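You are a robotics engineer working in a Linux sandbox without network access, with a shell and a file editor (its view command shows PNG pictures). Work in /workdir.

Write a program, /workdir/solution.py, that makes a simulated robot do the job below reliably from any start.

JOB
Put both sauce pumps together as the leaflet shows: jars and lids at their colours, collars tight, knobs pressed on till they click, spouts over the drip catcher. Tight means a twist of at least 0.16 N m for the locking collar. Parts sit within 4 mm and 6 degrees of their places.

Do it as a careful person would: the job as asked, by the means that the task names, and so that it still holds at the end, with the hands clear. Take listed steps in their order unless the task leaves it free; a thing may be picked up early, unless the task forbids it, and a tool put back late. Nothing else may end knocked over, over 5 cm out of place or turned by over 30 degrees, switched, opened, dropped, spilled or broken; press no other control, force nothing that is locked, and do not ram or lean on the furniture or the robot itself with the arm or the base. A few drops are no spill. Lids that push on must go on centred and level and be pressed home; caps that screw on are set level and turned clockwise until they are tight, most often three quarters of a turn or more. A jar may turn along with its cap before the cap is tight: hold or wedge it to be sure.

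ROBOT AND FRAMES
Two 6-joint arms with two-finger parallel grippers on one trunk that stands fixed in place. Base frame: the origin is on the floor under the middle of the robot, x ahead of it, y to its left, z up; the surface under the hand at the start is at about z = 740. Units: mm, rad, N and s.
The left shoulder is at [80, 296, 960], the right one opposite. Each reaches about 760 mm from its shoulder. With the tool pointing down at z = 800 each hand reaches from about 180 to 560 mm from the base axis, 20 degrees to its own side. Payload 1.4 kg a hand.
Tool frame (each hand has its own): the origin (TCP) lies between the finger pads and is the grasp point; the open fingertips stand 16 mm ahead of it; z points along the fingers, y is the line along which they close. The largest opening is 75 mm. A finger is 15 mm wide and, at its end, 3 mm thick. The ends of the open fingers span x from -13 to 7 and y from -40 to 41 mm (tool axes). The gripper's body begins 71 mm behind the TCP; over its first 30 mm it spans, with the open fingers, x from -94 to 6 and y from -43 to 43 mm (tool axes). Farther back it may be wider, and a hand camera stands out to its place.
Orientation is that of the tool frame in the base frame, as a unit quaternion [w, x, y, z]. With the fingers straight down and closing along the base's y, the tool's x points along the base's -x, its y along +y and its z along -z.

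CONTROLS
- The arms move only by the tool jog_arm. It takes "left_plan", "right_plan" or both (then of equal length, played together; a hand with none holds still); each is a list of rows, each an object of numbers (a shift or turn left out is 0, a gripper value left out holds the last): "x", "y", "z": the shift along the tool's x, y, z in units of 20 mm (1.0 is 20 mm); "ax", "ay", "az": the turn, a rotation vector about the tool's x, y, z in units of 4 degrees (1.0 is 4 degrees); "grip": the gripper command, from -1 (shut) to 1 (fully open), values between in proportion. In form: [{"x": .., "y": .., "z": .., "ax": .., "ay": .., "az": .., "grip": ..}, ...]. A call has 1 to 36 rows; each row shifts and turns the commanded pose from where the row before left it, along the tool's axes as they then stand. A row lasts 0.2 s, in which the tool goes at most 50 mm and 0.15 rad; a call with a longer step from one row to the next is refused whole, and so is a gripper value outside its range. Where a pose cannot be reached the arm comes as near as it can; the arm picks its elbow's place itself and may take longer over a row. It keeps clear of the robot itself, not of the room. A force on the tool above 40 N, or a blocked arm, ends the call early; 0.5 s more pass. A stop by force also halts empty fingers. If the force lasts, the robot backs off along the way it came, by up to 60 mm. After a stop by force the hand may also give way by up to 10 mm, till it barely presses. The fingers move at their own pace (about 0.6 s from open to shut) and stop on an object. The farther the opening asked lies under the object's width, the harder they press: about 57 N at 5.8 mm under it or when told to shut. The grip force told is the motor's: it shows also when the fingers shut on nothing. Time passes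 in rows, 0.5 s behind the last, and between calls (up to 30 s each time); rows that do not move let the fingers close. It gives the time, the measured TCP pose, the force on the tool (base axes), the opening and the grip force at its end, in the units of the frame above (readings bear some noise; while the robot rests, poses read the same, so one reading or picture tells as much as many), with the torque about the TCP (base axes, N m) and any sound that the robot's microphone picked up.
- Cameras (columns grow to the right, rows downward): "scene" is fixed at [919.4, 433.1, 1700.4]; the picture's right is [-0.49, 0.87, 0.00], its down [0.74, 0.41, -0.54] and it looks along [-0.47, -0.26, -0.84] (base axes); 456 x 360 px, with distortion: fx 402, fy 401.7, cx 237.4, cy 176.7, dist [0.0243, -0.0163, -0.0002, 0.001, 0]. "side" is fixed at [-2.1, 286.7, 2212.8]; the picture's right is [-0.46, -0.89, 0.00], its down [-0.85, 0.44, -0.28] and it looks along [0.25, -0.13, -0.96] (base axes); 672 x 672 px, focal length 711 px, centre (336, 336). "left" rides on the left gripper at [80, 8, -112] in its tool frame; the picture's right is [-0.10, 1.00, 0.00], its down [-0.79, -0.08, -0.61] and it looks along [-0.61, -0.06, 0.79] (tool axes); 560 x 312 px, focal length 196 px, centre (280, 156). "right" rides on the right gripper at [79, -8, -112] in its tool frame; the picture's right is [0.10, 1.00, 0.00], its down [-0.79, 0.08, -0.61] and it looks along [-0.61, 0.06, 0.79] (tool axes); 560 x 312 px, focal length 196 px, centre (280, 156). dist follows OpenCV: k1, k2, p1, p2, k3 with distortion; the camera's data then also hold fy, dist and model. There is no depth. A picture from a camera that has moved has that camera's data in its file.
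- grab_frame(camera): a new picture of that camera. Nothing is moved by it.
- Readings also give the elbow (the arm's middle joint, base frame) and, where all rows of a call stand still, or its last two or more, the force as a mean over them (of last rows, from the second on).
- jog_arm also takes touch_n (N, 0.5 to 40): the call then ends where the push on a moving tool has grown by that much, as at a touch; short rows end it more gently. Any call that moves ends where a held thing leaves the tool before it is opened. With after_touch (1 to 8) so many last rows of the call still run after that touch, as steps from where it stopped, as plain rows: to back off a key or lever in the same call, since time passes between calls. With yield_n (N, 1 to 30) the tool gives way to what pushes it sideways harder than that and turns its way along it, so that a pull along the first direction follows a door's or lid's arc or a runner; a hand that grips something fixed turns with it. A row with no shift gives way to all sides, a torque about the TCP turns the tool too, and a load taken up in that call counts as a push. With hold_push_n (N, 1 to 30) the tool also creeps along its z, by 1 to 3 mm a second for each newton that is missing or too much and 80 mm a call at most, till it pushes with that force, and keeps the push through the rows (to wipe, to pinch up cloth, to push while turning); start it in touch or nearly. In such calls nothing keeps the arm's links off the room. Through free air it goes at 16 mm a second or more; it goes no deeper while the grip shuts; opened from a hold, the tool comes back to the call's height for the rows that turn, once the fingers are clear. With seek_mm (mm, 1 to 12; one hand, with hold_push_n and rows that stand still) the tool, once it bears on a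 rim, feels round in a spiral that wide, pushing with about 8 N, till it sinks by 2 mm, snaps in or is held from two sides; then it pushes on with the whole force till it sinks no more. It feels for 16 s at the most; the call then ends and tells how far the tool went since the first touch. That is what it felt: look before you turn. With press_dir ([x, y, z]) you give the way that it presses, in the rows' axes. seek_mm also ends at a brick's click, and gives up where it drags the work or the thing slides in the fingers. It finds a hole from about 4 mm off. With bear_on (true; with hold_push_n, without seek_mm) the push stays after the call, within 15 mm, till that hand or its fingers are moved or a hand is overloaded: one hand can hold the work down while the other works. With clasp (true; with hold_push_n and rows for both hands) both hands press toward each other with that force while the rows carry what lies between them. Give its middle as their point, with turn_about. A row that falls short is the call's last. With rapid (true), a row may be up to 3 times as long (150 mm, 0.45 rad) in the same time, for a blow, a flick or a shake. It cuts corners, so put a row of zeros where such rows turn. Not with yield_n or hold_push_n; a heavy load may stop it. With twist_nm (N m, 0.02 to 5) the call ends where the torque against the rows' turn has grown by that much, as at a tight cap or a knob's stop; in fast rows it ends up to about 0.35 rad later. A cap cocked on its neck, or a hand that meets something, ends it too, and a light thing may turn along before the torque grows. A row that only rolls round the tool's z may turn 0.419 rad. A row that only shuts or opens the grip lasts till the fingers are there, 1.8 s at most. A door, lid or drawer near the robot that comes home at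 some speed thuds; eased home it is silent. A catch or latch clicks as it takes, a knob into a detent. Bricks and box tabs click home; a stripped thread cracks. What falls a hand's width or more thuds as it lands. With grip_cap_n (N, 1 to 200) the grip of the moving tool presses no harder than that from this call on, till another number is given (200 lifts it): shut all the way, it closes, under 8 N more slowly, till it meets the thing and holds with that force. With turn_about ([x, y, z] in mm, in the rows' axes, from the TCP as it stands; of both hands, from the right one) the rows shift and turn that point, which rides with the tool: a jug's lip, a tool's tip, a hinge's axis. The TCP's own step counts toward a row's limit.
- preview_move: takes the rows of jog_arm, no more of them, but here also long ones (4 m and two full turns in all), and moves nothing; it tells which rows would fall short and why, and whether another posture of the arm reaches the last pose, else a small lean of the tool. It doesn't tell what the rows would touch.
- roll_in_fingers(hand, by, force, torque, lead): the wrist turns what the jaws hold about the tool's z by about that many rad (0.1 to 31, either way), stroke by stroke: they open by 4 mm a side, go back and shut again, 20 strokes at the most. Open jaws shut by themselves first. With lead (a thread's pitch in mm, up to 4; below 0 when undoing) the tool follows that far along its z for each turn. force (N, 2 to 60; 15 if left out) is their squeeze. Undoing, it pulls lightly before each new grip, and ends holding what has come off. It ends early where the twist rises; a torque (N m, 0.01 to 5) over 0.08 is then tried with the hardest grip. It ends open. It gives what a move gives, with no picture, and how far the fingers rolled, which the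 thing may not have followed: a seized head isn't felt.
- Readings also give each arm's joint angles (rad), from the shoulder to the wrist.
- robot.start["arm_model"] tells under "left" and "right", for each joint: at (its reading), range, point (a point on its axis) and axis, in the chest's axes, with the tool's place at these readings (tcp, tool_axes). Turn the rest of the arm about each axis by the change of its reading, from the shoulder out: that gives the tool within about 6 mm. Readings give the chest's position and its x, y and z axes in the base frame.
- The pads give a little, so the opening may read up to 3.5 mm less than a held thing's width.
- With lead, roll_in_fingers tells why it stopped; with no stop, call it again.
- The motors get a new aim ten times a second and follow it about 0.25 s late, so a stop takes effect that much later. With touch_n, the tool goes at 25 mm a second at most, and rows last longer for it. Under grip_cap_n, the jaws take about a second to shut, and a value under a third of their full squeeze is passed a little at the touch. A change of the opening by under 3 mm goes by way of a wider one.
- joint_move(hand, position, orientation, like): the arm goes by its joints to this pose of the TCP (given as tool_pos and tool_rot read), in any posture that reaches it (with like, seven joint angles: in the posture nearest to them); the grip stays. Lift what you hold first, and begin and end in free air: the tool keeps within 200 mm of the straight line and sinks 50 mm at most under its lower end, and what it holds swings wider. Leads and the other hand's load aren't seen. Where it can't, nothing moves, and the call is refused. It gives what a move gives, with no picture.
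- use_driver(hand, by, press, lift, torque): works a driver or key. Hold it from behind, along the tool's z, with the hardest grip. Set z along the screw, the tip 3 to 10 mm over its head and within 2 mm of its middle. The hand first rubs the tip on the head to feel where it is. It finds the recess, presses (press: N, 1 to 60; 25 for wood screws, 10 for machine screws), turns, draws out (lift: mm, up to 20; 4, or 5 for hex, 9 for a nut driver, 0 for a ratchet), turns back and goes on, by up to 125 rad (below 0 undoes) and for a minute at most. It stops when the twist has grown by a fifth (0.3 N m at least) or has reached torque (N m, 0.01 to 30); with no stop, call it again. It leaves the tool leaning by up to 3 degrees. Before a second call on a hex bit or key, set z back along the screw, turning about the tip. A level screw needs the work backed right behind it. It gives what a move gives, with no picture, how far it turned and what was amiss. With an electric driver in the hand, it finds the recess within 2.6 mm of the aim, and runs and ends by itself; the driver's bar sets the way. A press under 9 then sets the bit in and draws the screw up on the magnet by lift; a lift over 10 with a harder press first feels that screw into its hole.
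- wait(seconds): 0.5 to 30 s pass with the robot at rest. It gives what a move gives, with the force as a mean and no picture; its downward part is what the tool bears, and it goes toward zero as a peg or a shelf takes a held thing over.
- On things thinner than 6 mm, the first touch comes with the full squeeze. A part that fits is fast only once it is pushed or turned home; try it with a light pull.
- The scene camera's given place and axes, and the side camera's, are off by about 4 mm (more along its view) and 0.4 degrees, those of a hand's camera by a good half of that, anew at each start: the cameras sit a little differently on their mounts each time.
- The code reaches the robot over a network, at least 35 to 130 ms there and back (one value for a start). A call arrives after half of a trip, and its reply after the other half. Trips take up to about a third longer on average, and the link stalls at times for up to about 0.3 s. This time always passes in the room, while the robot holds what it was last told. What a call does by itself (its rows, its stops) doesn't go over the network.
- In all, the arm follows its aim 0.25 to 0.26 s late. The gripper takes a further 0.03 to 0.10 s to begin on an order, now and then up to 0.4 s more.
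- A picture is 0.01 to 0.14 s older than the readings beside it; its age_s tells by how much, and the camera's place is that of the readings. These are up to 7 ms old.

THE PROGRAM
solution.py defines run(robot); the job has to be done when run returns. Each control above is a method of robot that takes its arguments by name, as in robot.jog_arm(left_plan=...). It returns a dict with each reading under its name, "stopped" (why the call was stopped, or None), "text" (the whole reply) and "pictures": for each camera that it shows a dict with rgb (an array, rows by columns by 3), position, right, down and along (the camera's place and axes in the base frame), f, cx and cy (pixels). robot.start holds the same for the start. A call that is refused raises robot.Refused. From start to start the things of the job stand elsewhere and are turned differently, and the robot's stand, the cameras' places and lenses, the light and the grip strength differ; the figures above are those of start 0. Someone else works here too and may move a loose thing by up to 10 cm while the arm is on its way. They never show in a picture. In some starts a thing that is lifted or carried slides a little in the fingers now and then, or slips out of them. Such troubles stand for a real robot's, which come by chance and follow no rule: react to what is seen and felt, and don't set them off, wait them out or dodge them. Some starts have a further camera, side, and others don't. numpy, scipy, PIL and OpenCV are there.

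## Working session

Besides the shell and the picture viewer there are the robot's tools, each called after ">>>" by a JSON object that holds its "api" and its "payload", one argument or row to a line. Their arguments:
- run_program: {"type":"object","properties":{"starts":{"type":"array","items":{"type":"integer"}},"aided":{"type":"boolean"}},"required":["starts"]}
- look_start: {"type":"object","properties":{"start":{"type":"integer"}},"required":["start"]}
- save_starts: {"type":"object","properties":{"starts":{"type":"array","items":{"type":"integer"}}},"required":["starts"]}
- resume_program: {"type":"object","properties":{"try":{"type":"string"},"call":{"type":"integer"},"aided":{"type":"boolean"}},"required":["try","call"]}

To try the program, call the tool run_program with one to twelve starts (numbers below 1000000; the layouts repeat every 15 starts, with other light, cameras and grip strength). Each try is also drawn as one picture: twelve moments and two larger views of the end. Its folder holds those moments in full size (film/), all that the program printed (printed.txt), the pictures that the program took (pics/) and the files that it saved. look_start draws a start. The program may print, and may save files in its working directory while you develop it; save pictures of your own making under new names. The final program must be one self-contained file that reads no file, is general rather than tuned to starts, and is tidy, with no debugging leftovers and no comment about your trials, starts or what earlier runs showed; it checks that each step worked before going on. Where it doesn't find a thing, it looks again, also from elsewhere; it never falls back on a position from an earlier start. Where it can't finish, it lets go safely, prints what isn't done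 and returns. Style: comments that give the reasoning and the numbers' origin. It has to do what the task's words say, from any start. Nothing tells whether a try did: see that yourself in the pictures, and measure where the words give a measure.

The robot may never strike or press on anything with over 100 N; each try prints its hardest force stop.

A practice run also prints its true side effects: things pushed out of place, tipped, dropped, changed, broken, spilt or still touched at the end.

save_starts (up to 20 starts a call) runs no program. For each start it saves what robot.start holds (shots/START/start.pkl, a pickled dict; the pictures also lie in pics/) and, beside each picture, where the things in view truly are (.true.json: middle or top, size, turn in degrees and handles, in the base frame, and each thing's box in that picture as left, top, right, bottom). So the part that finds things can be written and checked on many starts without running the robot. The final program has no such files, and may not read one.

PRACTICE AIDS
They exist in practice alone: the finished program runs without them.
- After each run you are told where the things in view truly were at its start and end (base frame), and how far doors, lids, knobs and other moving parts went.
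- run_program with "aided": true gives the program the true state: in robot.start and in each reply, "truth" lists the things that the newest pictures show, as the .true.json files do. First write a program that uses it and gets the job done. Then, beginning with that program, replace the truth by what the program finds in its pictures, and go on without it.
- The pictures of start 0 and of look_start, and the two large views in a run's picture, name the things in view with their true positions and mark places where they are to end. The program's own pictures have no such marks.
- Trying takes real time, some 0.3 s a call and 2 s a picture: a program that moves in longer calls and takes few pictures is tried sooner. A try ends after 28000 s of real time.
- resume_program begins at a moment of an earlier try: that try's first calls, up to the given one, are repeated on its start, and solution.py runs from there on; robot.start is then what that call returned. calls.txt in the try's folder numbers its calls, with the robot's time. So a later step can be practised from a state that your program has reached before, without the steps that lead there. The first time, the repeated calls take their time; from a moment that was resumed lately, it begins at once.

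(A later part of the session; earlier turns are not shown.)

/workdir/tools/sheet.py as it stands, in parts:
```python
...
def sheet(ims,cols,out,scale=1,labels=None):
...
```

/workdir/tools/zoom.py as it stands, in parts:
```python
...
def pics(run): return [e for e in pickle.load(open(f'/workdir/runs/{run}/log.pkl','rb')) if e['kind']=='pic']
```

```bash
cd /workdir; cat src/x3.py tools/lib.py tools/dims.py tools/sheet.py tools/zoom.py tools/fing1.py; head -c 3500 view/truth.txt
```

```text
import pickle,time
np.set_printoptions(precision=2, suppress=True, linewidth=160)
CAM_NOM={'left':frame([80,8,-112],nearest_rotation(np.array([[-.1,1,0],[-.79,-.08,-.61],[-.61,-.06,.79]]).T)),
         'right':frame([79,-8,-112],nearest_rotation(np.array([[.1,1,0],[-.79,.08,-.61],[-.61,.06,.79]]).T))}
def tool_at(hand,az,r,z,tilt,roll=0):
    R=rot_z(az*SIDE[hand])
    return frame(arm_base(hand)*[1,1,0]+R@[r,0,z],R@rot_y(-tilt)@rot_z(roll*SIDE[hand])@DOWN)
SURVEY={'left':[(-30,300,960,-10,0),(-25,400,960,10,10),(10,430,960,15,-10),(35,420,960,10,10),(45,300,960,-12,-15),(5,290,960,-12,0),(-45,380,950,0,-50)],
 'right':[(-35,300,950,-12,0),(-45,400,950,0,20),(-25,420,950,10,0),(0,420,950,10,-10),(10,290,950,-12,0),(-10,360,930,0,60),(-55,400,950,8,-30)]}
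def strip(r): return {k:v for k,v in r.items() if k not in('text','pictures','truth')}
def run(robot):
    log=[]; A={h:Arm(robot,h) for h in SIDE}
    def snap(a,tag):
        r=robot.grab_frame(camera=a.hand)
        log.append(dict(kind='pic',tag=tag,hand=a.hand,cam=a.hand,lag=a.lag.copy(),pic=r['pictures'][a.hand],truth=r.get("truth"),r=strip(a.reply)))
    def go(a,T,**k):
        try: a.follow(a.swing(a.joints_for(T),a.q),**k)
        except Trouble as e: print(e,a.reply['text'][:300])
    for a in A.values(): log.append(dict(kind='pic',tag='start',hand=a.hand,cam=a.hand,lag=a.lag.copy(),pic=robot.start['pictures'][a.hand],truth=robot.start.get('truth'),r=strip(robot.start)))
    go(A['right'],tool_at('right',20,270,980,0))
    for h,a in A.items():
        for k,v in enumerate(SURVEY[h]):
            T=tool_at(h,*v); go(a,T,opening=0); 
            snap(a,'survey')
        go(a,tool_at(h,20,270,980,0),opening=75); snap(a,'park')
    pickle.dump(log,open('log.pkl','wb'))
    import os
    n=int(os.getcwd().split('start')[-1])
    if n in(1,2,3): steps(robot,A['left'],n)
    if n==4: probe(robot,A)
def long_rows(a,Ts):
    rows=[];at=a.aim
    for T in Ts:
        s=gap(at,T); at=T; rows.append(dict(zip(('x','y','z','ax','ay','az'),map(float,np.r_[s[:3]/20,np.degrees(s[3:])/4]))))
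    return rows
def steps(robot,a,n):
    out=[]; rnd=np.random.default_rng(n)
    a.follow(a.swing(a.joints_for(tool_at('left',-25,340,930,0,20)),a.q))
    c=inverse('left',a.aim); way=np.ones(6)
    def send(c):
        rows=a.rows_to([forward('left',c)[0]]); t=a.reply['time_s']; a.run(rows); out.append((a.reply['time_s'],c.copy(),a.q.copy(),strip(a.reply),1))
    for k in range(40):
        if k%5==0: way=rnd.choice([-1,1],6); c=c+way*(LAG[1]-LAG[0])*rnd.uniform(.5,1.3,6)
        elif k%5==4 and k%2: c=c+way*.03
        else: c=c+way*rnd.uniform(0,.004,6)
        send(c)
        for w in ([.5,.5,2] if k%5 in(0,3) else [.5]):
            a.take(robot.wait(seconds=w)); out.append((a.reply['time_s'],c.copy(),a.q.copy(),strip(a.reply),0))
    pickle.dump(out,open('steps.pkl','wb'))
def probe(robot,A):
    out=[]; a=A['right']
    H=np.array([440,80,900.]); l=A['left']
    l.follow(l.swing(l.joints_for(frame(H,rot_z(-45)@DOWN)),l.q),opening=30); 
    for tilt in (90,70):
      R=rot_z(45)@rot_y(-tilt)@DOWN
      for dz in(-70,-55,-45,-35,-25):
        r=robot.preview_move(right_plan=long_rows(a,[frame(l.read[:3,3]+[40,-190,dz],R),frame(l.read[:3,3]+[-40,-40,dz],R),frame(l.read[:3,3]+[-20,-20,dz],R),frame(l.read[:3,3]+[0,0,dz],R)]))
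        out.append((('hand',tilt,dz),r))
    pickle.dump(out,open('probe.pkl','wb'))
import sys,pickle,time;sys.path[:0]=['/workdir/tools']
from zoom import *
for _f in ['kin','shape','view']: exec(compile(open(f'/workdir/src/{_f}.py').read(),_f,'exec'))
np.set_printoptions(precision=2, suppress=True, linewidth=170)
def draw(pic,items,box=None,s=3,gamma=.8):
    box=box or (0,0,pic.width,pic.height)
    c=crop(pic.rgb,*box,s,gamma,grid=0)
    for it in items:
        e=it.edges if hasattr(it,'edges') else it
        if not hasattr(e,'uv'): continue
        fo=getattr(it,'found',np.ones(len(e.uv)))
        for (u,v),w in zip(e.uv,fo):
            cv2.circle(c,(int((u-box[0]+.5)*s*4-2),int((v-box[1]+.5)*s*4-2)),3,(0,255,0) if w>.3 else (255,0,255),-1,cv2.LINE_AA,2)
    return c
def open_mask():
    m=np.zeros((312,560),np.uint8)
    cv2.fillPoly(m,[np.array([[224,132],[235,132],[236,240],[280,240],[280,217],[326,217],[323,122],[334,122],[360,158],[430,216],[426,250],[400,312],[170,312],[142,222],[165,190],[205,160]])],1)
    return m
def read_joints(hand, reply):
    q = np.delete(np.array(reply[hand + '_joint angles'], float), 2)
    if hand == 'right': q[0], q[4], q[5] = -q[0], math.pi - q[4], -q[5]
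    return q
def read_pose(h,r): return frame(r[h+'_tool_pos'],quat_to_matrix(r[h+'_tool_rot']))
from lib import *
def spout_path(d):
    R1,R2=d['sp_R1'],d['sp_R2']; top=d['sp_top']; L=d['sp_L']; top2=d['sp_top2']
    pts=[(0,0,d['sp_f1']+d['sp_r'])]
    pts+=[(0,-R1+R1*math.cos(a),top-R1+R1*math.sin(a)) for a in np.linspace(0,math.pi/2,7)]
    pts+=[(0,-L+R2-R2*math.sin(a),top2-R2+R2*math.cos(a)) for a in np.linspace(0,math.pi/2,6)]
    return pts
SH=dict(
stand=lambda d:Shape([prism(0,(93.5+d['s_yb'])/2,95,(93.5-d['s_yb'])/2,0,52),prism(0,(-93.5+d['s_yb'])/2,95,(93.5+d['s_yb'])/2,0,d['s_zt'])],[prism(s*d['s_px'],d['s_py'],d['s_hx'],d['s_hy'],d['s_zf'],52) for s in(-1,1)]+[prism(0,d['s_ry'],d['s_rhx'],d['s_rhy'],d['s_zr'],d['s_zt'])],
  lines=[((s*a,d['s_yb'],z0),(s*b,d['s_yb'],z1)) for s in(-1,1) for a,b,z0,z1 in((d['s_m0'],d['s_m1'],d['s_mz0'],d['s_mz0']),(d['s_m0'],d['s_m1'],d['s_mz1'],d['s_mz1']),(d['s_m0'],d['s_m0'],d['s_mz0'],d['s_mz1']),(d['s_m1'],d['s_m1'],d['s_mz0'],d['s_mz1']))],step=3.1),
jar=lambda d:Shape([prism(0,0,d['j_hx'],d['j_hy'],0,85,d['j_r'])],[prism(0,0,d['j_hx']-d['j_w'],d['j_hy']-d['j_w'],d['j_f'],85,d['j_ri'])],step=2.6),
lid=lambda d:Shape([prism(0,0,d['l_hx'],d['l_hy'],9-d['l_t'],9)],[disc(0,d['l_y1'],d['l_r1'],9-d['l_t'],9),disc(0,d['l_y2'],d['l_r2'],9-d['l_t'],9)],step=2.1),
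body=lambda d:Shape([prism(0,0,d['b_hx'],d['b_hy'],0,d['b_t'],d['b_c']),disc(0,d['b_y1'],d['b_r1'],d['b_t'],d['b_zt']),disc(0,d['b_y1'],d['b_rt'],d['b_zt'],104),disc(0,d['b_y2'],d['b_r2'],d['b_t'],d['b_z2'])],[disc(0,d['b_y1'],d['b_i1'],10,104),disc(0,d['b_y2'],d['b_i2'],60,d['b_z2'])],step=2.1),
catcher=lambda d:Shape([prism(0,0,d['c_hx'],d['c_hy'],0,18,d['c_r'])],[prism(0,0,d['c_hx']-d['c_w'],d['c_hy']-d['c_w'],d['c_f'],18,d['c_ri'])],step=2.6),
rmat=lambda d:Shape([prism(0,0,d['m_hx'],d['m_hy'],0,8)]+[disc(x,105,d['m_pr'],8,d['m_pz']) for x in(-120,-50)]+[disc(d[k],d['m_sy'],d['m_sr'],8,d['m_sz']) for k in('m_sx0','m_sx1')]+[disc(d[k],d['m_ty'],d['m_tr'],8,d['m_tz']) for k in('m_tx0','m_tx1')]+[disc(d[k],d['m_by'],d['m_br'],8,d['m_bz']) for k in('m_bx0','m_bx1')],
  [disc(d[k],d['m_ty'],d['m_ti'],10,d['m_tz']) for k in('m_tx0','m_tx1')]+[disc(x,105,d['m_pi'],8,d['m_pz']) for x in(-120,-50)],step=4.1),
lmat=lambda d:Shape([prism(0,0,d['n_hx'],d['n_hy'],0,8)]+[prism(d['n_x'],y+s*d['n_s'],d['n_l'],d['n_w'],8,d['n_z']) for y in(d['n_y'],d['n_y']+143) for s in(-1,1)],step=4.1),
plunger=lambda d:Shape([disc(0,0,10.5,0,d['p_z1']),disc(0,0,d['p_r2'],d['p_z1'],d['p_z2']),disc(0,0,d['p_r'],d['p_z2'],d['p_z3'])],step=2.1),
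ball=lambda d:Shape([],bars=[((0,0,7),(0,0,7),d['ball_r'])]),
spout=lambda d:Shape([disc(0,0,d['sp_rs'],0,d['sp_f0']),disc(0,0,d['sp_rf'],d['sp_f0'],d['sp_f1']),disc(0,0,d['sp_r'],d['sp_f1'],d['sp_f1']+d['sp_r']),disc(0,-d['sp_L'],d['sp_r'],d['sp_zn'],d['sp_top2']-d['sp_R2'])],bars=[(a,b,d['sp_r']) for a,b in zip(spout_path(d),spout_path(d)[1:])],step=1.6),
collar=lambda d:Shape([disc(0,0,d['co_r'],0,d['co_h'])],[disc(0,0,d['co_i'],d['co_h']-3,d['co_h'])],step=1.6),
knob=lambda d:Shape([disc(0,0,d['k_rs'],0,d['k_z0']),disc(0,0,d['k_r'],d['k_z0'],d['k_z1'])],step=1.6),
)
D0=dict(s_yb=-30,s_zt=12,s_px=50,s_py=32,s_hx=29,s_hy=54,s_zf=6,s_ry=-61,s_rhx=83,s_rhy=27.5,s_zr=5,s_m0=20,s_m1=80,s_mz0=30,s_mz1=46,
j_hx=27,j_hy=52,j_r=6,j_w=2.5,j_f=3,j_ri=3.5,l_hx=28,l_hy=53,l_t=5,l_y1=22,l_r1=16.5,l_y2=-26,l_r2=10.5,
b_hx=23,b_hy=48,b_t=5,b_c=5,b_y1=22,b_r1=14.5,b_zt=92,b_rt=15.3,b_y2=-26,b_r2=9,b_z2=96,b_i1=11.5,b_i2=6,
c_hx=80,c_hy=25,c_r=6,c_w=2.2,c_f=2.5,c_ri=4,
m_hx=150,m_hy=150,m_pr=14.5,m_pz=18,m_pi=11.3,m_sx0=-116,m_sx1=-54,m_sy=-42,m_sr=7,m_sz=20,m_tx0=35,m_tx1=110,m_ty=118,m_tr=10,m_tz=32,m_ti=6.5,m_bx0=-118,m_bx1=-56,m_by=-112,m_br=8,m_bz=9,
n_hx=150,n_hy=150,n_x=110,n_y=-75,n_s=41,n_l=36,n_w=3,n_z=20,p_z1=10,p_r2=8,p_z2=14,p_r=4,p_z3=89,ball_r=7,
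sp_rs=5.5,sp_f0=24,sp_f1=28,sp_rf=9,sp_r=5.5,sp_L=65.5,sp_zn=44,sp_top=62.5,sp_top2=62.5,sp_R1=13,sp_R2=8,co_r=20,co_h=18,co_i=5.5,k_rs=9,k_z0=14,k_r=16,k_z1=23)
PRE=dict(stand='s_',jar='j_',lid='l_',body='b_',catcher='c_',rmat='m_',lmat='n_',plunger='p_',ball='ball_',spout='sp_',collar='co_',knob='k_')
def adj(T):
    R,p=T[:3,:3],T[:3,3]; K=np.array([[0,-p[2],p[1]],[p[2],0,-p[0]],[-p[1],p[0],0]])
    return np.block([[R,K@R],[np.zeros((3,3)),R]])
def truth_objs(truth):
    O=[]; g=lambda n:[t for t in truth if n in t['name']]
    for k,n,h in [('stand','stand',26),('jar','sauce jar',42.5),('lid','lid',4.5),('body','body',52),('catcher','catcher',9),('plunger','plunger',44.5),('ball','ball',7)]:
        for t in g(n):
            if t['tilt']==0 or k=='ball': O.append(dict(k=k,T=frame(np.array([*t['centre'][:2],t['foot_top_z'][0] if t['tilt']==0 else 740]),rot_z(t['yaw'])),s=[.4,.4,.3,.002,.002,.006]))
    p=sorted(g('plunger'),key=lambda t:-t['centre'][1]); T=frame([*p[0]['centre'][:2],740],rot_z(p[0]['yaw']))@frame([120,-105,0]); O.append(dict(k='rmat',T=T,s=[1,1,.2,.001,.001,.006]))
    r=g('red jar lid')[0]; O.append(dict(k='lmat',T=frame([*r['centre'][:2],740],rot_z(r['yaw']))@frame([-110,75,0]),s=[5,5,.2,.001,.001,.006]))
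    return O
import sys,pickle,numpy as np,cv2
def sheet(ims,cols,out,scale=1,labels=None):
    ims=[cv2.resize(np.ascontiguousarray(i),None,fx=scale,fy=scale,interpolation=cv2.INTER_CUBIC if scale>=1 else cv2.INTER_AREA) if scale!=1 else i.copy() for i in ims]
    h=max(i.shape[0] for i in ims);w=max(i.shape[1] for i in ims)
    W=np.zeros((h*((len(ims)+cols-1)//cols),w*cols,3),np.uint8)
    for k,i in enumerate(ims):
        i=np.ascontiguousarray(i)
        if labels: cv2.putText(i,str(labels[k]),(3,14),0,.5,(0,0,0),3);cv2.putText(i,str(labels[k]),(3,14),0,.5,(255,255,0),1)
        W[k//cols*h:k//cols*h+i.shape[0],k%cols*w:k%cols*w+i.shape[1]]=i
    cv2.imwrite(out,W[...,::-1])
if __name__=='__main__':
    L=[e for e in pickle.load(open(sys.argv[1]+'/log.pkl','rb')) if e['kind']=='pic']
    idx=eval(sys.argv[2]); idx=[i for i in idx if i<len(L)]
    sheet([L[i]['pic']['rgb'] for i in idx],int(sys.argv[3]),'/workdir/view/a.png',float(sys.argv[4]),[f"{i} {L[i]['tag']}" for i in idx])
import sys,pickle,numpy as np,cv2
sys.path.insert(0,'/workdir/tools')
from sheet import sheet
def crop(im,x0,y0,x1,y1,s,gamma=1,grid=20):
    c=im[y0:y1,x0:x1]
    if gamma!=1: c=(255*(c/255.)**gamma).astype(np.uint8)
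    c=cv2.resize(np.ascontiguousarray(c),None,fx=s,fy=s,interpolation=cv2.INTER_CUBIC)
    if grid:
        for x in range((x0+grid-1)//grid*grid,x1,grid):
            X=int((x-x0+.5)*s); cv2.line(c,(X,0),(X,6),(0,255,255),1); cv2.putText(c,str(x),(X-10,18),0,.35,(0,255,255),1)
        for y in range((y0+grid-1)//grid*grid,y1,grid):
            Y=int((y-y0+.5)*s); cv2.line(c,(0,Y),(6,Y),(0,255,255),1); cv2.putText(c,str(y),(7,Y+4),0,.35,(0,255,255),1)
    return c
def pics(run): return [e for e in pickle.load(open(f'/workdir/runs/{run}/log.pkl','rb')) if e['kind']=='pic']
from lib import *
from scipy.optimize import least_squares
ZO=np.array([14.,8,-4,-20,-36,-48,-57]); T0=np.array([2.5,3.6,6,11,16.5,20.5,22.5])
ZI=np.array([13.,6,-4,-16,-28,-40]); X0=np.array([-2.5,-9.5,-18,-25,-32,-39])
def curves(x,w):
    t,xi,xn,tip,yin=x[:7],x[7:13],x[13],x[14],x[15]
    P=[];D=[]
    for s in(-1,1):
        for poly in (np.c_[np.full(7,xn),s*(w/2+yin+t),ZO],np.c_[xi,np.full(6,s*(w/2+yin)),ZI]):
            for a,b in zip(poly,poly[1:]):
                for f in(.125,.375,.625,.875): P.append(a+f*(b-a)); D.append(unit(b-a))
        for y in (.7,1.0,1.3): P.append([tip,s*(w/2+yin+y),16]); D.append([0,1,0])
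    return np.array(P),np.array(D)
inst=[]
for run in ['004_start6','004_start7','004_start10','003_start0']:
    for h in SIDE:
        A=[e for e in pics(run) if e['cam']==h]
        if not A: continue
        e=A[0]; X=inv(frame(e['r'][h+'_tool_pos'],quat_to_matrix(e['r'][h+'_tool_rot'])))@Picture(e['pic']).read
        op=[e for e in A if e['r'][h+'_grip_width']>74.5]
        ps=[(Picture(dict(e['pic'],rgb=np.median([e['pic']['rgb'] for e in op],0).astype(np.uint8))),75.)]+[(Picture(e['pic']),e['r'][h+'_grip_width']) for e in A if e['tag']=='grip' and 20<e['r'][h+'_grip_width']<70]
        inst.append((run,h,X,ps))
import glob
for s in range(15):
    d=pickle.load(open(f'/workdir/shots/{s}/start.pkl','rb'))
    for h in SIDE:
        p=Picture(d['pictures'][h]); inst.append((s,h,inv(frame(d[h+'_tool_pos'],quat_to_matrix(d[h+'_tool_rot'])))@p.read,[(p,d[h+'_grip_width'])]))
x=np.r_[T0,X0,6.5,6,0]; C=np.zeros((len(inst),6))
class E0(Edges):
    def __init__(s,pic,p,t,T): s.picture,s.p,s.t=pic,p,t; s.place(T)
for it,reach in enumerate([7,7,5,4,3,2,2,1.5,1.5,1.5]):
    n=16+6*len(inst); H=np.zeros((n,n)); g=np.zeros(n); sc=[]
    for k,(run,h,X,ps) in enumerate(inst):
        for pic,w in ps:
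            P,D=curves(x,w); e=E0(pic,P,D,nudge(inv(X),C[k])); off,worth=e.match(reach); A=np.einsum('ni,nij->nj',e.normal,e.J)
            B=np.array([(A[:,:3]*(curves(x+np.eye(16)[j]*.01,w)[0]-P)).sum(1)/.01 for j in range(16)]).T
            wt=worth/(1+(off/(.4*reach))**2)**2; J=np.c_[B,A]; ids=list(range(16))+list(range(16+6*k,22+6*k))
            H[np.ix_(ids,ids)]+=(J.T*wt)@J; g[ids]+=(J.T*wt)@off; sc.append(np.mean(worth*np.exp(-.5*(off/.8)**2)))
        # prior on the mount, about the camera
        Ad=np.eye(6); c=X[:3,3]; Ad[:3,3:]=-np.array([[0,-c[2],c[1]],[c[2],0,-c[0]],[-c[1],c[0],0]])
        W=Ad.T@np.diag(1/np.array([2,2,2,.004,.004,.004])**2)@Ad*.3; a=16+6*k; H[a:a+6,a:a+6]+=W; g[a:a+6]-=W@C[k]
    H[:16,:16]+=np.eye(16)*(1e4 if it<3 else .05)
    d=np.linalg.solve(H,g); x+=d[:16]; C+=d[16:].reshape(-1,6)
    print(reach,round(np.mean(sc),2),round(min(sc),2),x)
M=np.array([gap(X,inv(nudge(inv(X),c)))*[1,1,1,57,57,57] for (r,h,X,p),c in zip(inst,C)])
print('mount error mean',M.mean(0),'sd',M.std(0))
for (r,h,X,p),m in list(zip(inst,M))[:8]: print(r,h,m)
out=[]
for k in (0,1,2,9):
    run,h,X,ps=inst[k]; pic,w=ps[-1 if k==2 else 0]; out.append(draw(pic,[E0(pic,*curves(x,w),nudge(inv(X),C[k]))],(130,105,440,260),3,.6))
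sheet(out,2,'/workdir/view/a.png')
== start 0
   drip catcher [278, 525, 756] [160.0, 50.0, 18.0] 87 12 [740, 772] 
   pump body [542, 435, 800] [46.0, 96.0, 104.0] 87 0 [748, 852] 
   pump body [596, 551, 799] [46.0, 96.0, 104.0] -44 8 [740, 857] 
   pump plunger [550, -75, 792] [21.0, 21.0, 89.0] -90 0 [748, 837] 
   pump plunger [550, -5, 792] [21.0, 21.0, 89.0] -90 0 [748, 837] 
   pump spout [468, -153, 756] [18.0, 80.0, 68.0] -76 95 [744, 769] 
   pump spout [588, -263, 748] [18.0, 80.0, 68.0] 105 95 [736, 761] 
   pump spring [364, 69, 750] [21.0, 21.0, 45.0] -178 90 [737, 763] 
   pump spring [661, -107, 762] [21.0, 21.0, 45.0] -80 0 [740, 785] 
   pump stand [486, 165, 766] [190.0, 187.0, 52.0] -90 0 [740, 792] 
   red jar lid [370, 349, 764] [56.0, 106.0, 9.0] -86 0 [760, 769] 
   red sauce jar [419, 478, 790] [54.0, 104.0, 85.0] -86 0 [748, 833] 
   valve ball [331, 99, 747] [14.0, 14.0, 14.0] -24 0 [740, 754] 
   valve ball [479, -95, 755] [14.0, 14.0, 14.0] 65 0 [748, 762] 
   yellow jar lid [513, 359, 764] [56.0, 106.0, 9.0] -86 0 [760, 769] 
   yellow sauce jar [413, 569, 790] [54.0, 104.0, 85.0] -86 0 [748, 833] 
== start 1
   drip catcher [377, 505, 757]  -90 0 [748, 766] 
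   pump body [620, 633, 797]  38 6 [740, 854] 
   pump body [671, 499, 796]  -4 15 [739, 852] 
   pump plunger [600, -75, 792]  -90 0 [748, 837] 
   pump plunger [600, -5, 792]  -90 0 [748, 837] 
   pump spout [566, -183, 756]  14 95 [744, 769] 
   pump spout [616, -327, 748]  175 95 [736, 761] 
   pump spring [360, 152, 762]  -72 0 [740, 785] 
   pump spring [495, -90, 770]  102 0 [748, 793] 
   pump stand [558, 174, 766]  -89 0 [740, 792] 
   red jar lid [420, 345, 764]  -90 0 [760, 769] 
   red sauce jar [489, 528, 790]  -19 0 [748, 833] 
   valve ball [365, 114, 747]  -93 0 [740, 754] 
   valve ball [467, -23, 755]  -2 0 [748, 762] 
   yellow jar lid [563, 345, 764]  -90 0 [760, 769] 
   yellow sauce jar [485, 676, 782]  142 0 [740, 825] 
== start 2
   drip catcher [277, 505, 757]  -90 0 [748, 766] 
   pump body [490, 655, 792]  -79 0 [740, 844] 
   pump body [609, 470, 792]  -20 0 [740, 844] 
   pump plunger [500, -75, 792]  -90 0 [748, 837] 
   pump plunger [500, -5, 792]  -90 0 [748, 837] 
   pump spout [580, -342, 748]  50 95 [736, 761] 
   pump spout [661, -211, 748]  -14 95 [736, 761] 
   pump spring [245, 73, 750]  -7 90 [737, 763] 
   pump spring [302, 62, 750]  -176 90 [737, 763] 
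   pump stand [432, 181, 766]  -87 0 [740, 792] 
   red jar lid [320, 345, 764]  -90 0 [760, 769] 
   red sauce jar [365, 505, 790]  -162 0 [748, 833] 
   valve ball [280, 85, 747]  26 29 [736, 758] 
   valve ball [326, -313, 747]  97 0 [740, 754] 
   yellow jar lid [463, 345, 764]  -90 0 [760, 769] 
   yellow sauce jar [334, 685, 782]  -6 0 [740, 825] 
== start 3
   drip catcher [336, 548, 757]  91 0 [748, 766] 
   pump body [611, 434, 798]  124 8 [740, 857] 
   pump body [676, 631, 792]  41 0 [740, 844] 
   pump plunger [550, -125, 792]  -90 0 [748, 837] 
   pump plunger [550, -55, 792]  -90 0 [748, 837] 
   pump spout [498, -176, 756]  -173 95 [744, 769] 
   pump spout [583, -277, 752]  122 88 [735, 768] 
   pump spring [314, 147, 762]  -35 0 [740, 785] 
   pump spring [349, 199, 762]  138 0 [740, 785] 
   pump stand [488, 107, 766]  -97 0 [740, 792] 
   red jar lid [370, 295, 764]  -90 0 [760, 769] 
   red sauce jar [427, 420, 790]  -90 0 [748, 833] 
   valve ball [280, 23, 747]  148 0 [740, 754] 
   valve ball [505, -38, 755]  101 0 [748, 762] 
   yellow jar lid [513, 295, 764]  -90 0 [760, 
```

View /workdir/start0/pics/000_scene.png

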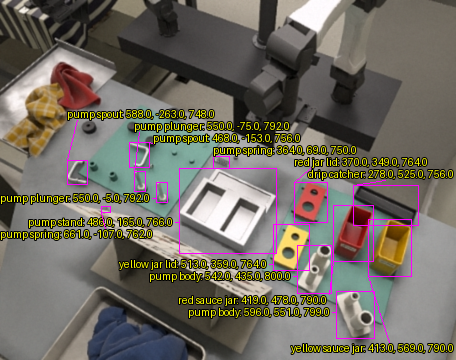

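View /workdir/start0/pics/000_side.png

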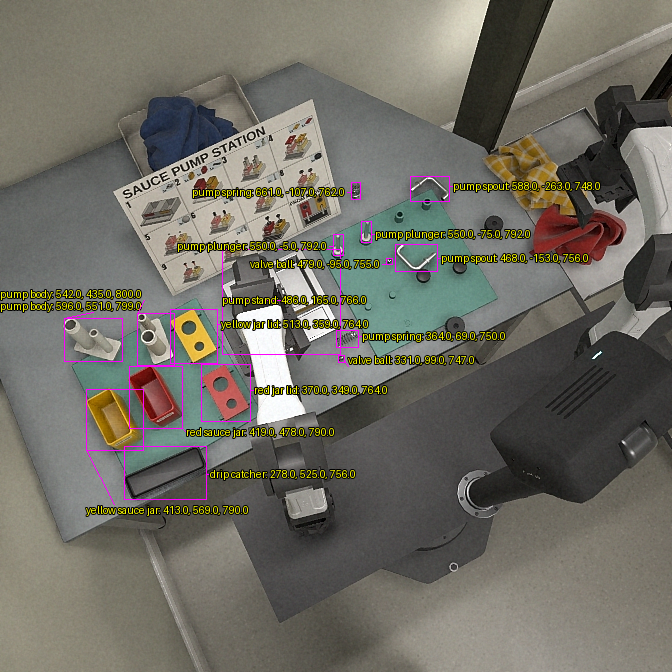

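```bash
cd /workdir; OMP_NUM_THREADS=1 python tools/sheet.py runs/006_start0 "[2,3,4,5,6,7,8,10,11,12,13,14,15,16,17]" 3 1; python - <<'E'
import pickle
D=pickle.load(open('/workdir/view/state.pkl','rb'))['D']
print({k:round(float(v),1) for k,v in D.items()})
E
```

```text
{'s_yb': -30.4, 's_zt': 12.8, 's_px': 50.3, 's_py': 31.3, 's_hx': 28.4, 's_hy': 53.3, 's_zf': 9.6, 's_ry': -61.0, 's_rhx': 82.5, 's_rhy': 27.3, 's_zr': 7.0, 's_m0': 20.4, 's_m1': 80.1, 's_mz0': 32.5, 's_mz1': 47.9, 'j_hx': 26.4, 'j_hy': 51.5, 'j_r': 6.2, 'j_w': 2.3, 'j_f': -0.4, 'j_ri': 5.7, 'l_hx': 28.0, 'l_hy': 53.0, 'l_t': 8.3, 'l_y1': 20.1, 'l_r1': 15.6, 'l_y2': -27.9, 'l_r2': 10.1, 'b_hx': 23.0, 'b_hy': 47.9, 'b_t': 7.3, 'b_c': 8.0, 'b_y1': 19.8, 'b_r1': 14.8, 'b_zt': 90.6, 'b_rt': 14.7, 'b_y2': -28.1, 'b_r2': 9.5, 'b_z2': 92.2, 'b_i1': 10.4, 'b_i2': 5.6, 'c_hx': 79.0, 'c_hy': 24.3, 'c_r': 6.9, 'c_w': 2.0, 'c_f': 1.9, 'c_ri': 7.2, 'm_hx': 151.8, 'm_hy': 150.1, 'm_pr': 14.0, 'm_pz': 19.4, 'm_pi': 10.7, 'm_sx0': -118.1, 'm_sx1': -57.8, 'm_sy': -40.6, 'm_sr': 6.8, 'm_sz': 19.6, 'm_tx0': 40.5, 'm_tx1': 112.2, 'm_ty': 116.6, 'm_tr': 8.9, 'm_tz': 33.5, 'm_ti': 5.7, 'm_bx0': -117.1, 'm_bx1': -57.0, 'm_by': -110.7, 'm_br': 8.5, 'm_bz': 9.0, 'n_hx': 147.0, 'n_hy': 149.3, 'n_x': 106.2, 'n_y': -73.9, 'n_s': 42.6, 'n_l': 36.0, 'n_w': 4.1, 'n_z': 18.2, 'p_z1': 15.9, 'p_r2': 10.4, 'p_z2': 16.2, 'p_r': 4.8, 'p_z3': 88.7, 'ball_r': 6.7, 'sp_rs': 4.3, 'sp_f0': 24.2, 'sp_f1': 28.1, 'sp_rf': 8.3, 'sp_r': 4.0, 'sp_L': 63.7, 'sp_zn': 43.1, 'sp_top': 62.1, 'sp_top2': 61.3, 'sp_R1': 13.3, 'sp_R2': 6.0, 'co_r': 19.7, 'co_h': 18.6, 'co_i': 5.7, 'k_rs': 9.0, 'k_z0': 13.5, 'k_r': 15.1, 'k_z1': 22.3}
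```

View /workdir/view/a.png

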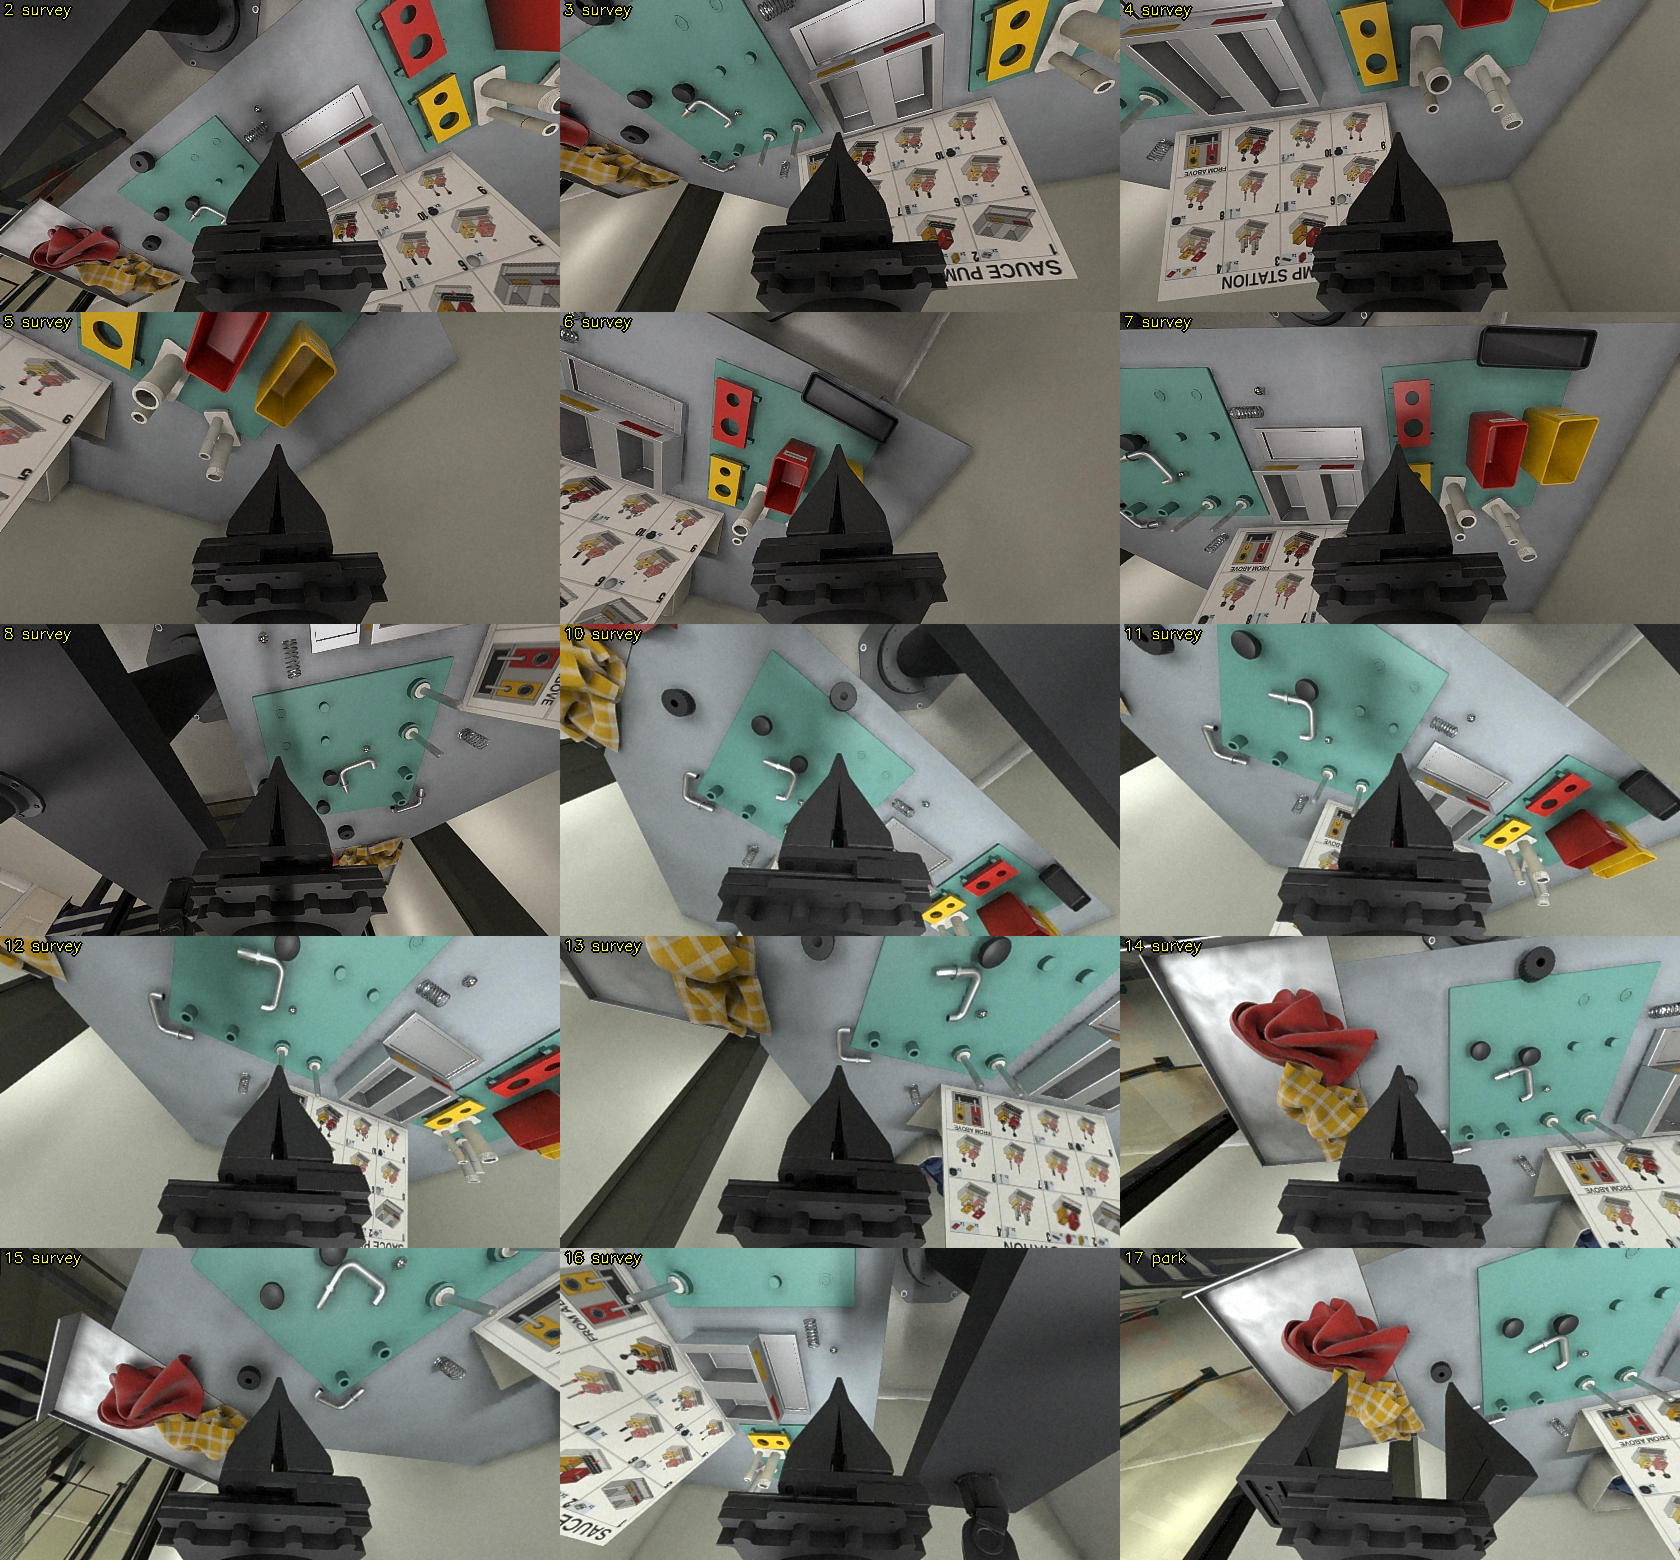

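```bash
cd /workdir; OMP_NUM_THREADS=1 python - <<'E'
import sys;sys.path.insert(0,'tools')
from lib import *
ims=[];lab=[]
for s in [1,2,3,4,5,7,8,9,11,12,13,14]:
    L=pics(f'007_start{s}'); ims.append(L[11]['pic']['rgb']); lab.append(s)
sheet(ims,3,'view/a.png',1,lab)
E
```

```text
(no output)
```

View /workdir/view/a.png

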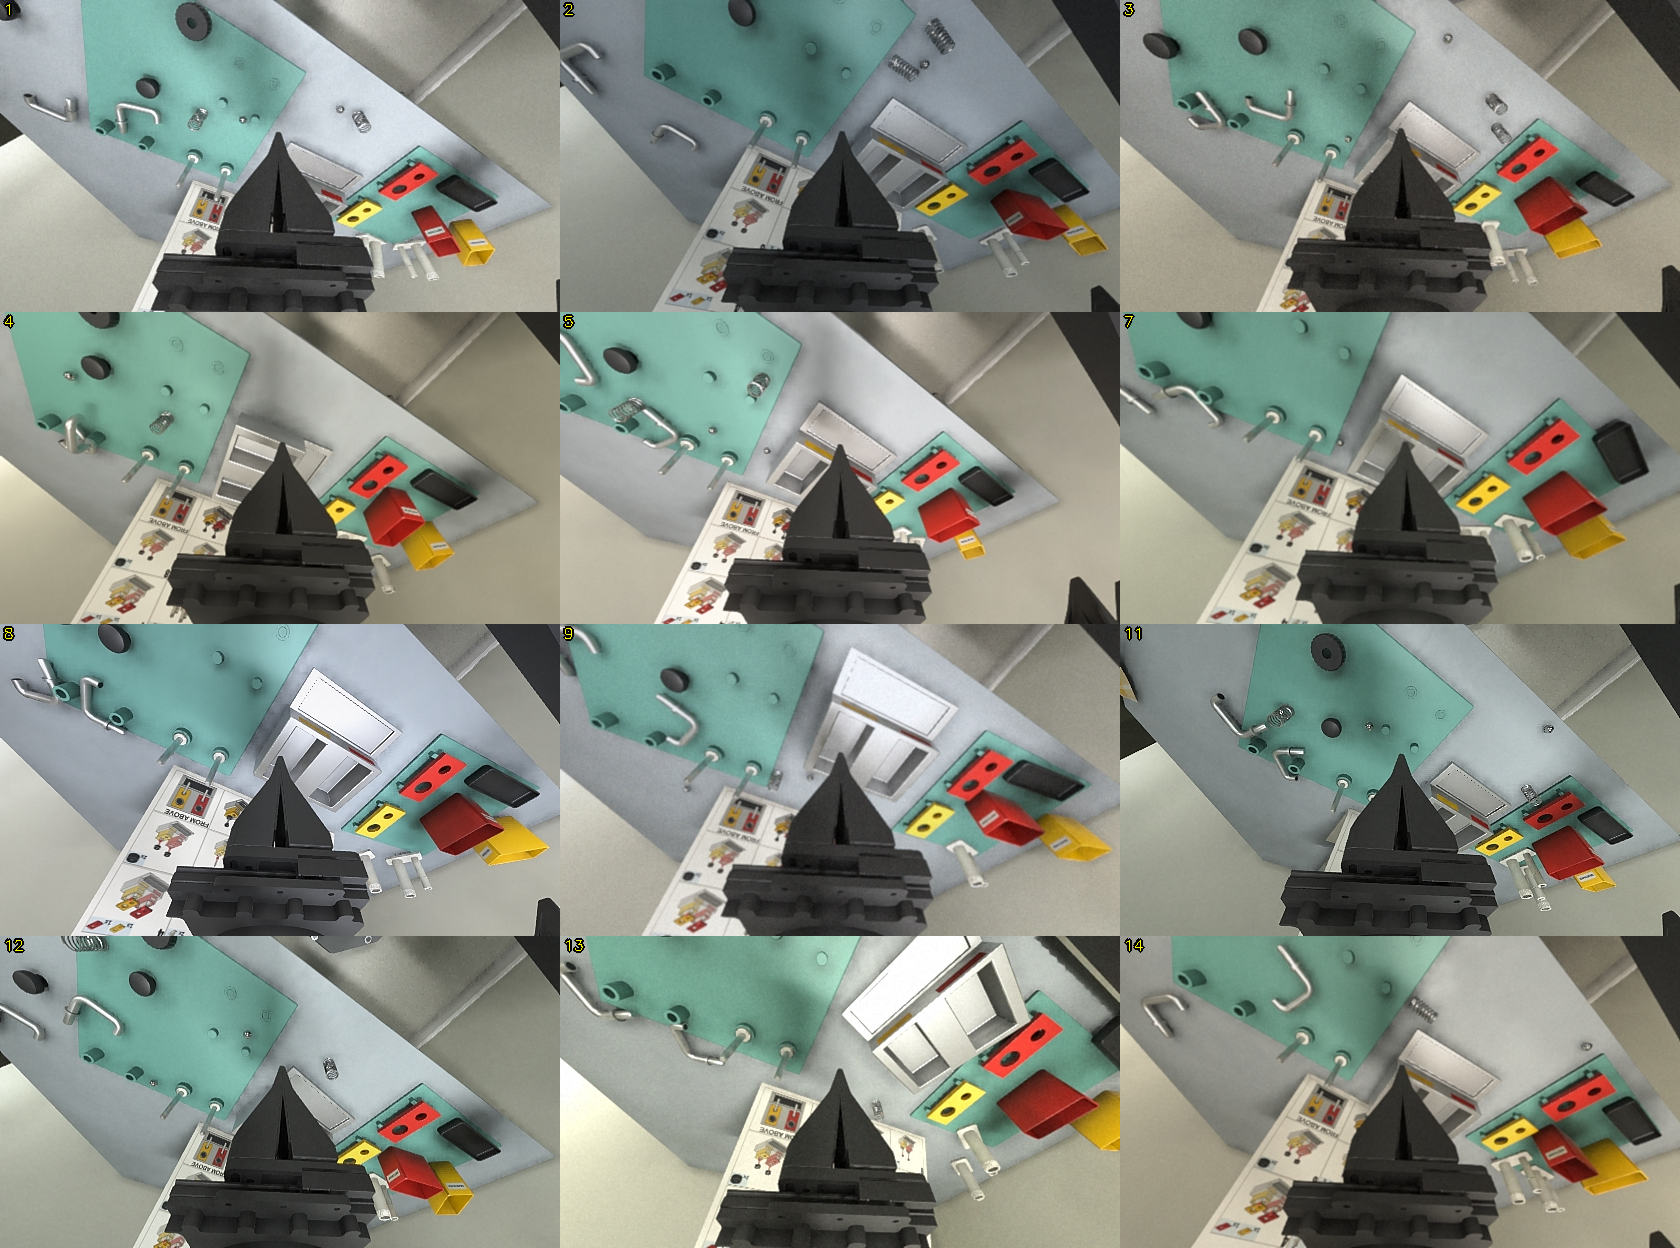

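```bash
cd /workdir
OMP_NUM_THREADS=1 python - <<'E'
import sys;sys.path.insert(0,'tools')
from lib import *
L=pics('004_start6'); print(len(L)); print([(i,e['tag'],e['cam'][0]) for i,e in enumerate(L)])
e=pics('007_start1')[3]; print({k:v for k,v in e['pic'].items() if k!='rgb'}); print(e['r']); print(e['truth'][:2])
E
```

```text
105
[(0, 'stand', 'l'), (1, 'stand', 'l'), (2, 'stand', 'l'), (3, 'stand', 'l'), (4, 'stand', 'l'), (5, 'stand', 'l'), (6, 'stand', 'l'), (7, 'stand', 'l'), (8, 'stand', 'l'), (9, 'stand', 'l'), (10, 'stand', 'l'), (11, 'stand', 'l'), (12, 'stand', 'l'), (13, 'stand', 'l'), (14, 'stand', 'l'), (15, 'stand', 'l'), (16, 'lmat', 'l'), (17, 'lmat', 'l'), (18, 'lmat', 'l'), (19, 'lmat', 'l'), (20, 'lmat', 'l'), (21, 'lmat', 'l'), (22, 'lmat', 'l'), (23, 'lmat', 'l'), (24, 'lmat', 'l'), (25, 'lmat', 'l'), (26, 'lmat', 'l'), (27, 'lmat', 'l'), (28, 'mat', 'l'), (29, 'mat', 'l'), (30, 'mat', 'l'), (31, 'mat', 'l'), (32, 'mat', 'l'), (33, 'small', 'l'), (34, 'small', 'l'), (35, 'small', 'l'), (36, 'small', 'l'), (37, 'small', 'l'), (38, 'small', 'l'), (39, 'small', 'l'), (40, 'small', 'l'), (41, 'small', 'l'), (42, 'small', 'l'), (43, 'small', 'l'), (44, 'small', 'l'), (45, 'small', 'l'), (46, 'small', 'l'), (47, 'small', 'l'), (48, 'small', 'l'), (49, 'small', 'l'), (50, 'small', 'l'), (51, 'small', 'l'), (52, 'small', 'l'), (53, 'small', 'l'), (54, 'grip', 'l'), (55, 'grip', 'l'), (56, 'grip', 'l'), (57, 'grip', 'l'), (58, 'grip', 'l'), (59, 'grip', 'l'), (60, 'mat', 'r'), (61, 'mat', 'r'), (62, 'mat', 'r'), (63, 'mat', 'r'), (64, 'mat', 'r'), (65, 'mat', 'r'), (66, 'mat', 'r'), (67, 'mat', 'r'), (68, 'mat', 'r'), (69, 'mat', 'r'), (70, 'mat', 'r'), (71, 'mat', 'r'), (72, 'mat', 'r'), (73, 'mat', 'r'), (74, 'mat', 'r'), (75, 'mat', 'r'), (76, 'mat',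 'r'), (77, 'mat', 'r'), (78, 'stand', 'r'), (79, 'stand', 'r'), (80, 'stand', 'r'), (81, 'stand', 'r'), (82, 'stand', 'r'), (83, 'pump spring', 'r'), (84, 'pump spring', 'r'), (85, 'pump spring', 'r'), (86, 'pump spring', 'r'), (87, 'pump spout', 'r'), (88, 'pump spout', 'r'), (89, 'small', 'r'), (90, 'grip', 'r'), (91, 'grip', 'r'), (92, 'grip', 'r'), (93, 'grip', 'r'), (94, 'grip', 'r'), (95, 'grip', 'r'), (96, 'other', 'l'), (97, 'other', 'l'), (98, 'other', 'l'), (99, 'other', 'l'), (100, 'other', 'l'), (101, 'pre', 'l'), (102, 'at', 'l'), (103, 'up', 'l'), (104, 'up', 'l')]
{'position': array([ 334.2,  166.5, 1060.5]), 'right': array([ 0.35,  0.93, -0.02]), 'down': array([ 0.61, -0.22,  0.76]), 'along': array([ 0.71, -0.28, -0.65]), 'f': 195.9, 'cx': 280.0, 'cy': 156.0, 'age_s': 0.052}
{'stopped': None, 'time_s': 7.1, 'left_tool_pos': [429.0, 128.6, 966.3], 'left_tool_rot': [0.098, 0.13, 0.986, -0.033], 'left_contact_force': [-5.8, 3.0, -2.8], 'left_torque': [0.02, 0.02, 0.05], 'left_grip_width': 0.0, 'left_grip_force': 39.9, 'left_joint angles': [0.415, 0.51, 0.0, 1.223, 1.203, 1.562, 0.154], 'left_elbow': [196.0, 239.9, 1191.0], 'right_tool_pos': [318.9, -394.6, 983.7], 'right_tool_rot': [0.017, 0.174, 0.985, -0.004], 'right_contact_force': [2.3, -0.2, 1.1], 'right_torque': [-0.04, 0.05, 0.0], 'right_grip_width': 75.0, 'right_grip_force': 0.0, 'right_joint angles': [-0.351, 0.148, 0.0, 1.646, 1.312, 1.573, 0.0], 'right_elbow': [115.0, -320.0, 1221.1], "left joints allow a turn about the tool's z of": [2.269, -1.92], 'chest position': [-0.1, 0.0, 960.1], 'chest axes': [[1.0, 0.0, 0.0], [0.0, 1.0, 0.0], [0.0, 0.0, 1.0]]}
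[{'name': 'pump stand', 'centre': [558.0, 174.0, 766.0], 'size': [190.0, 187.0, 52.0], 'yaw': -89.0, 'tilt': 0, 'foot_top_z': [740.0, 792.0]}, {'name': 'drip catcher', 'centre': [377.0, 505.0, 757.0], 'size': [160.0, 50.0, 18.0], 'yaw': -90.0, 'tilt': 0, 'foot_top_z': [748.0, 766.0]}]
```

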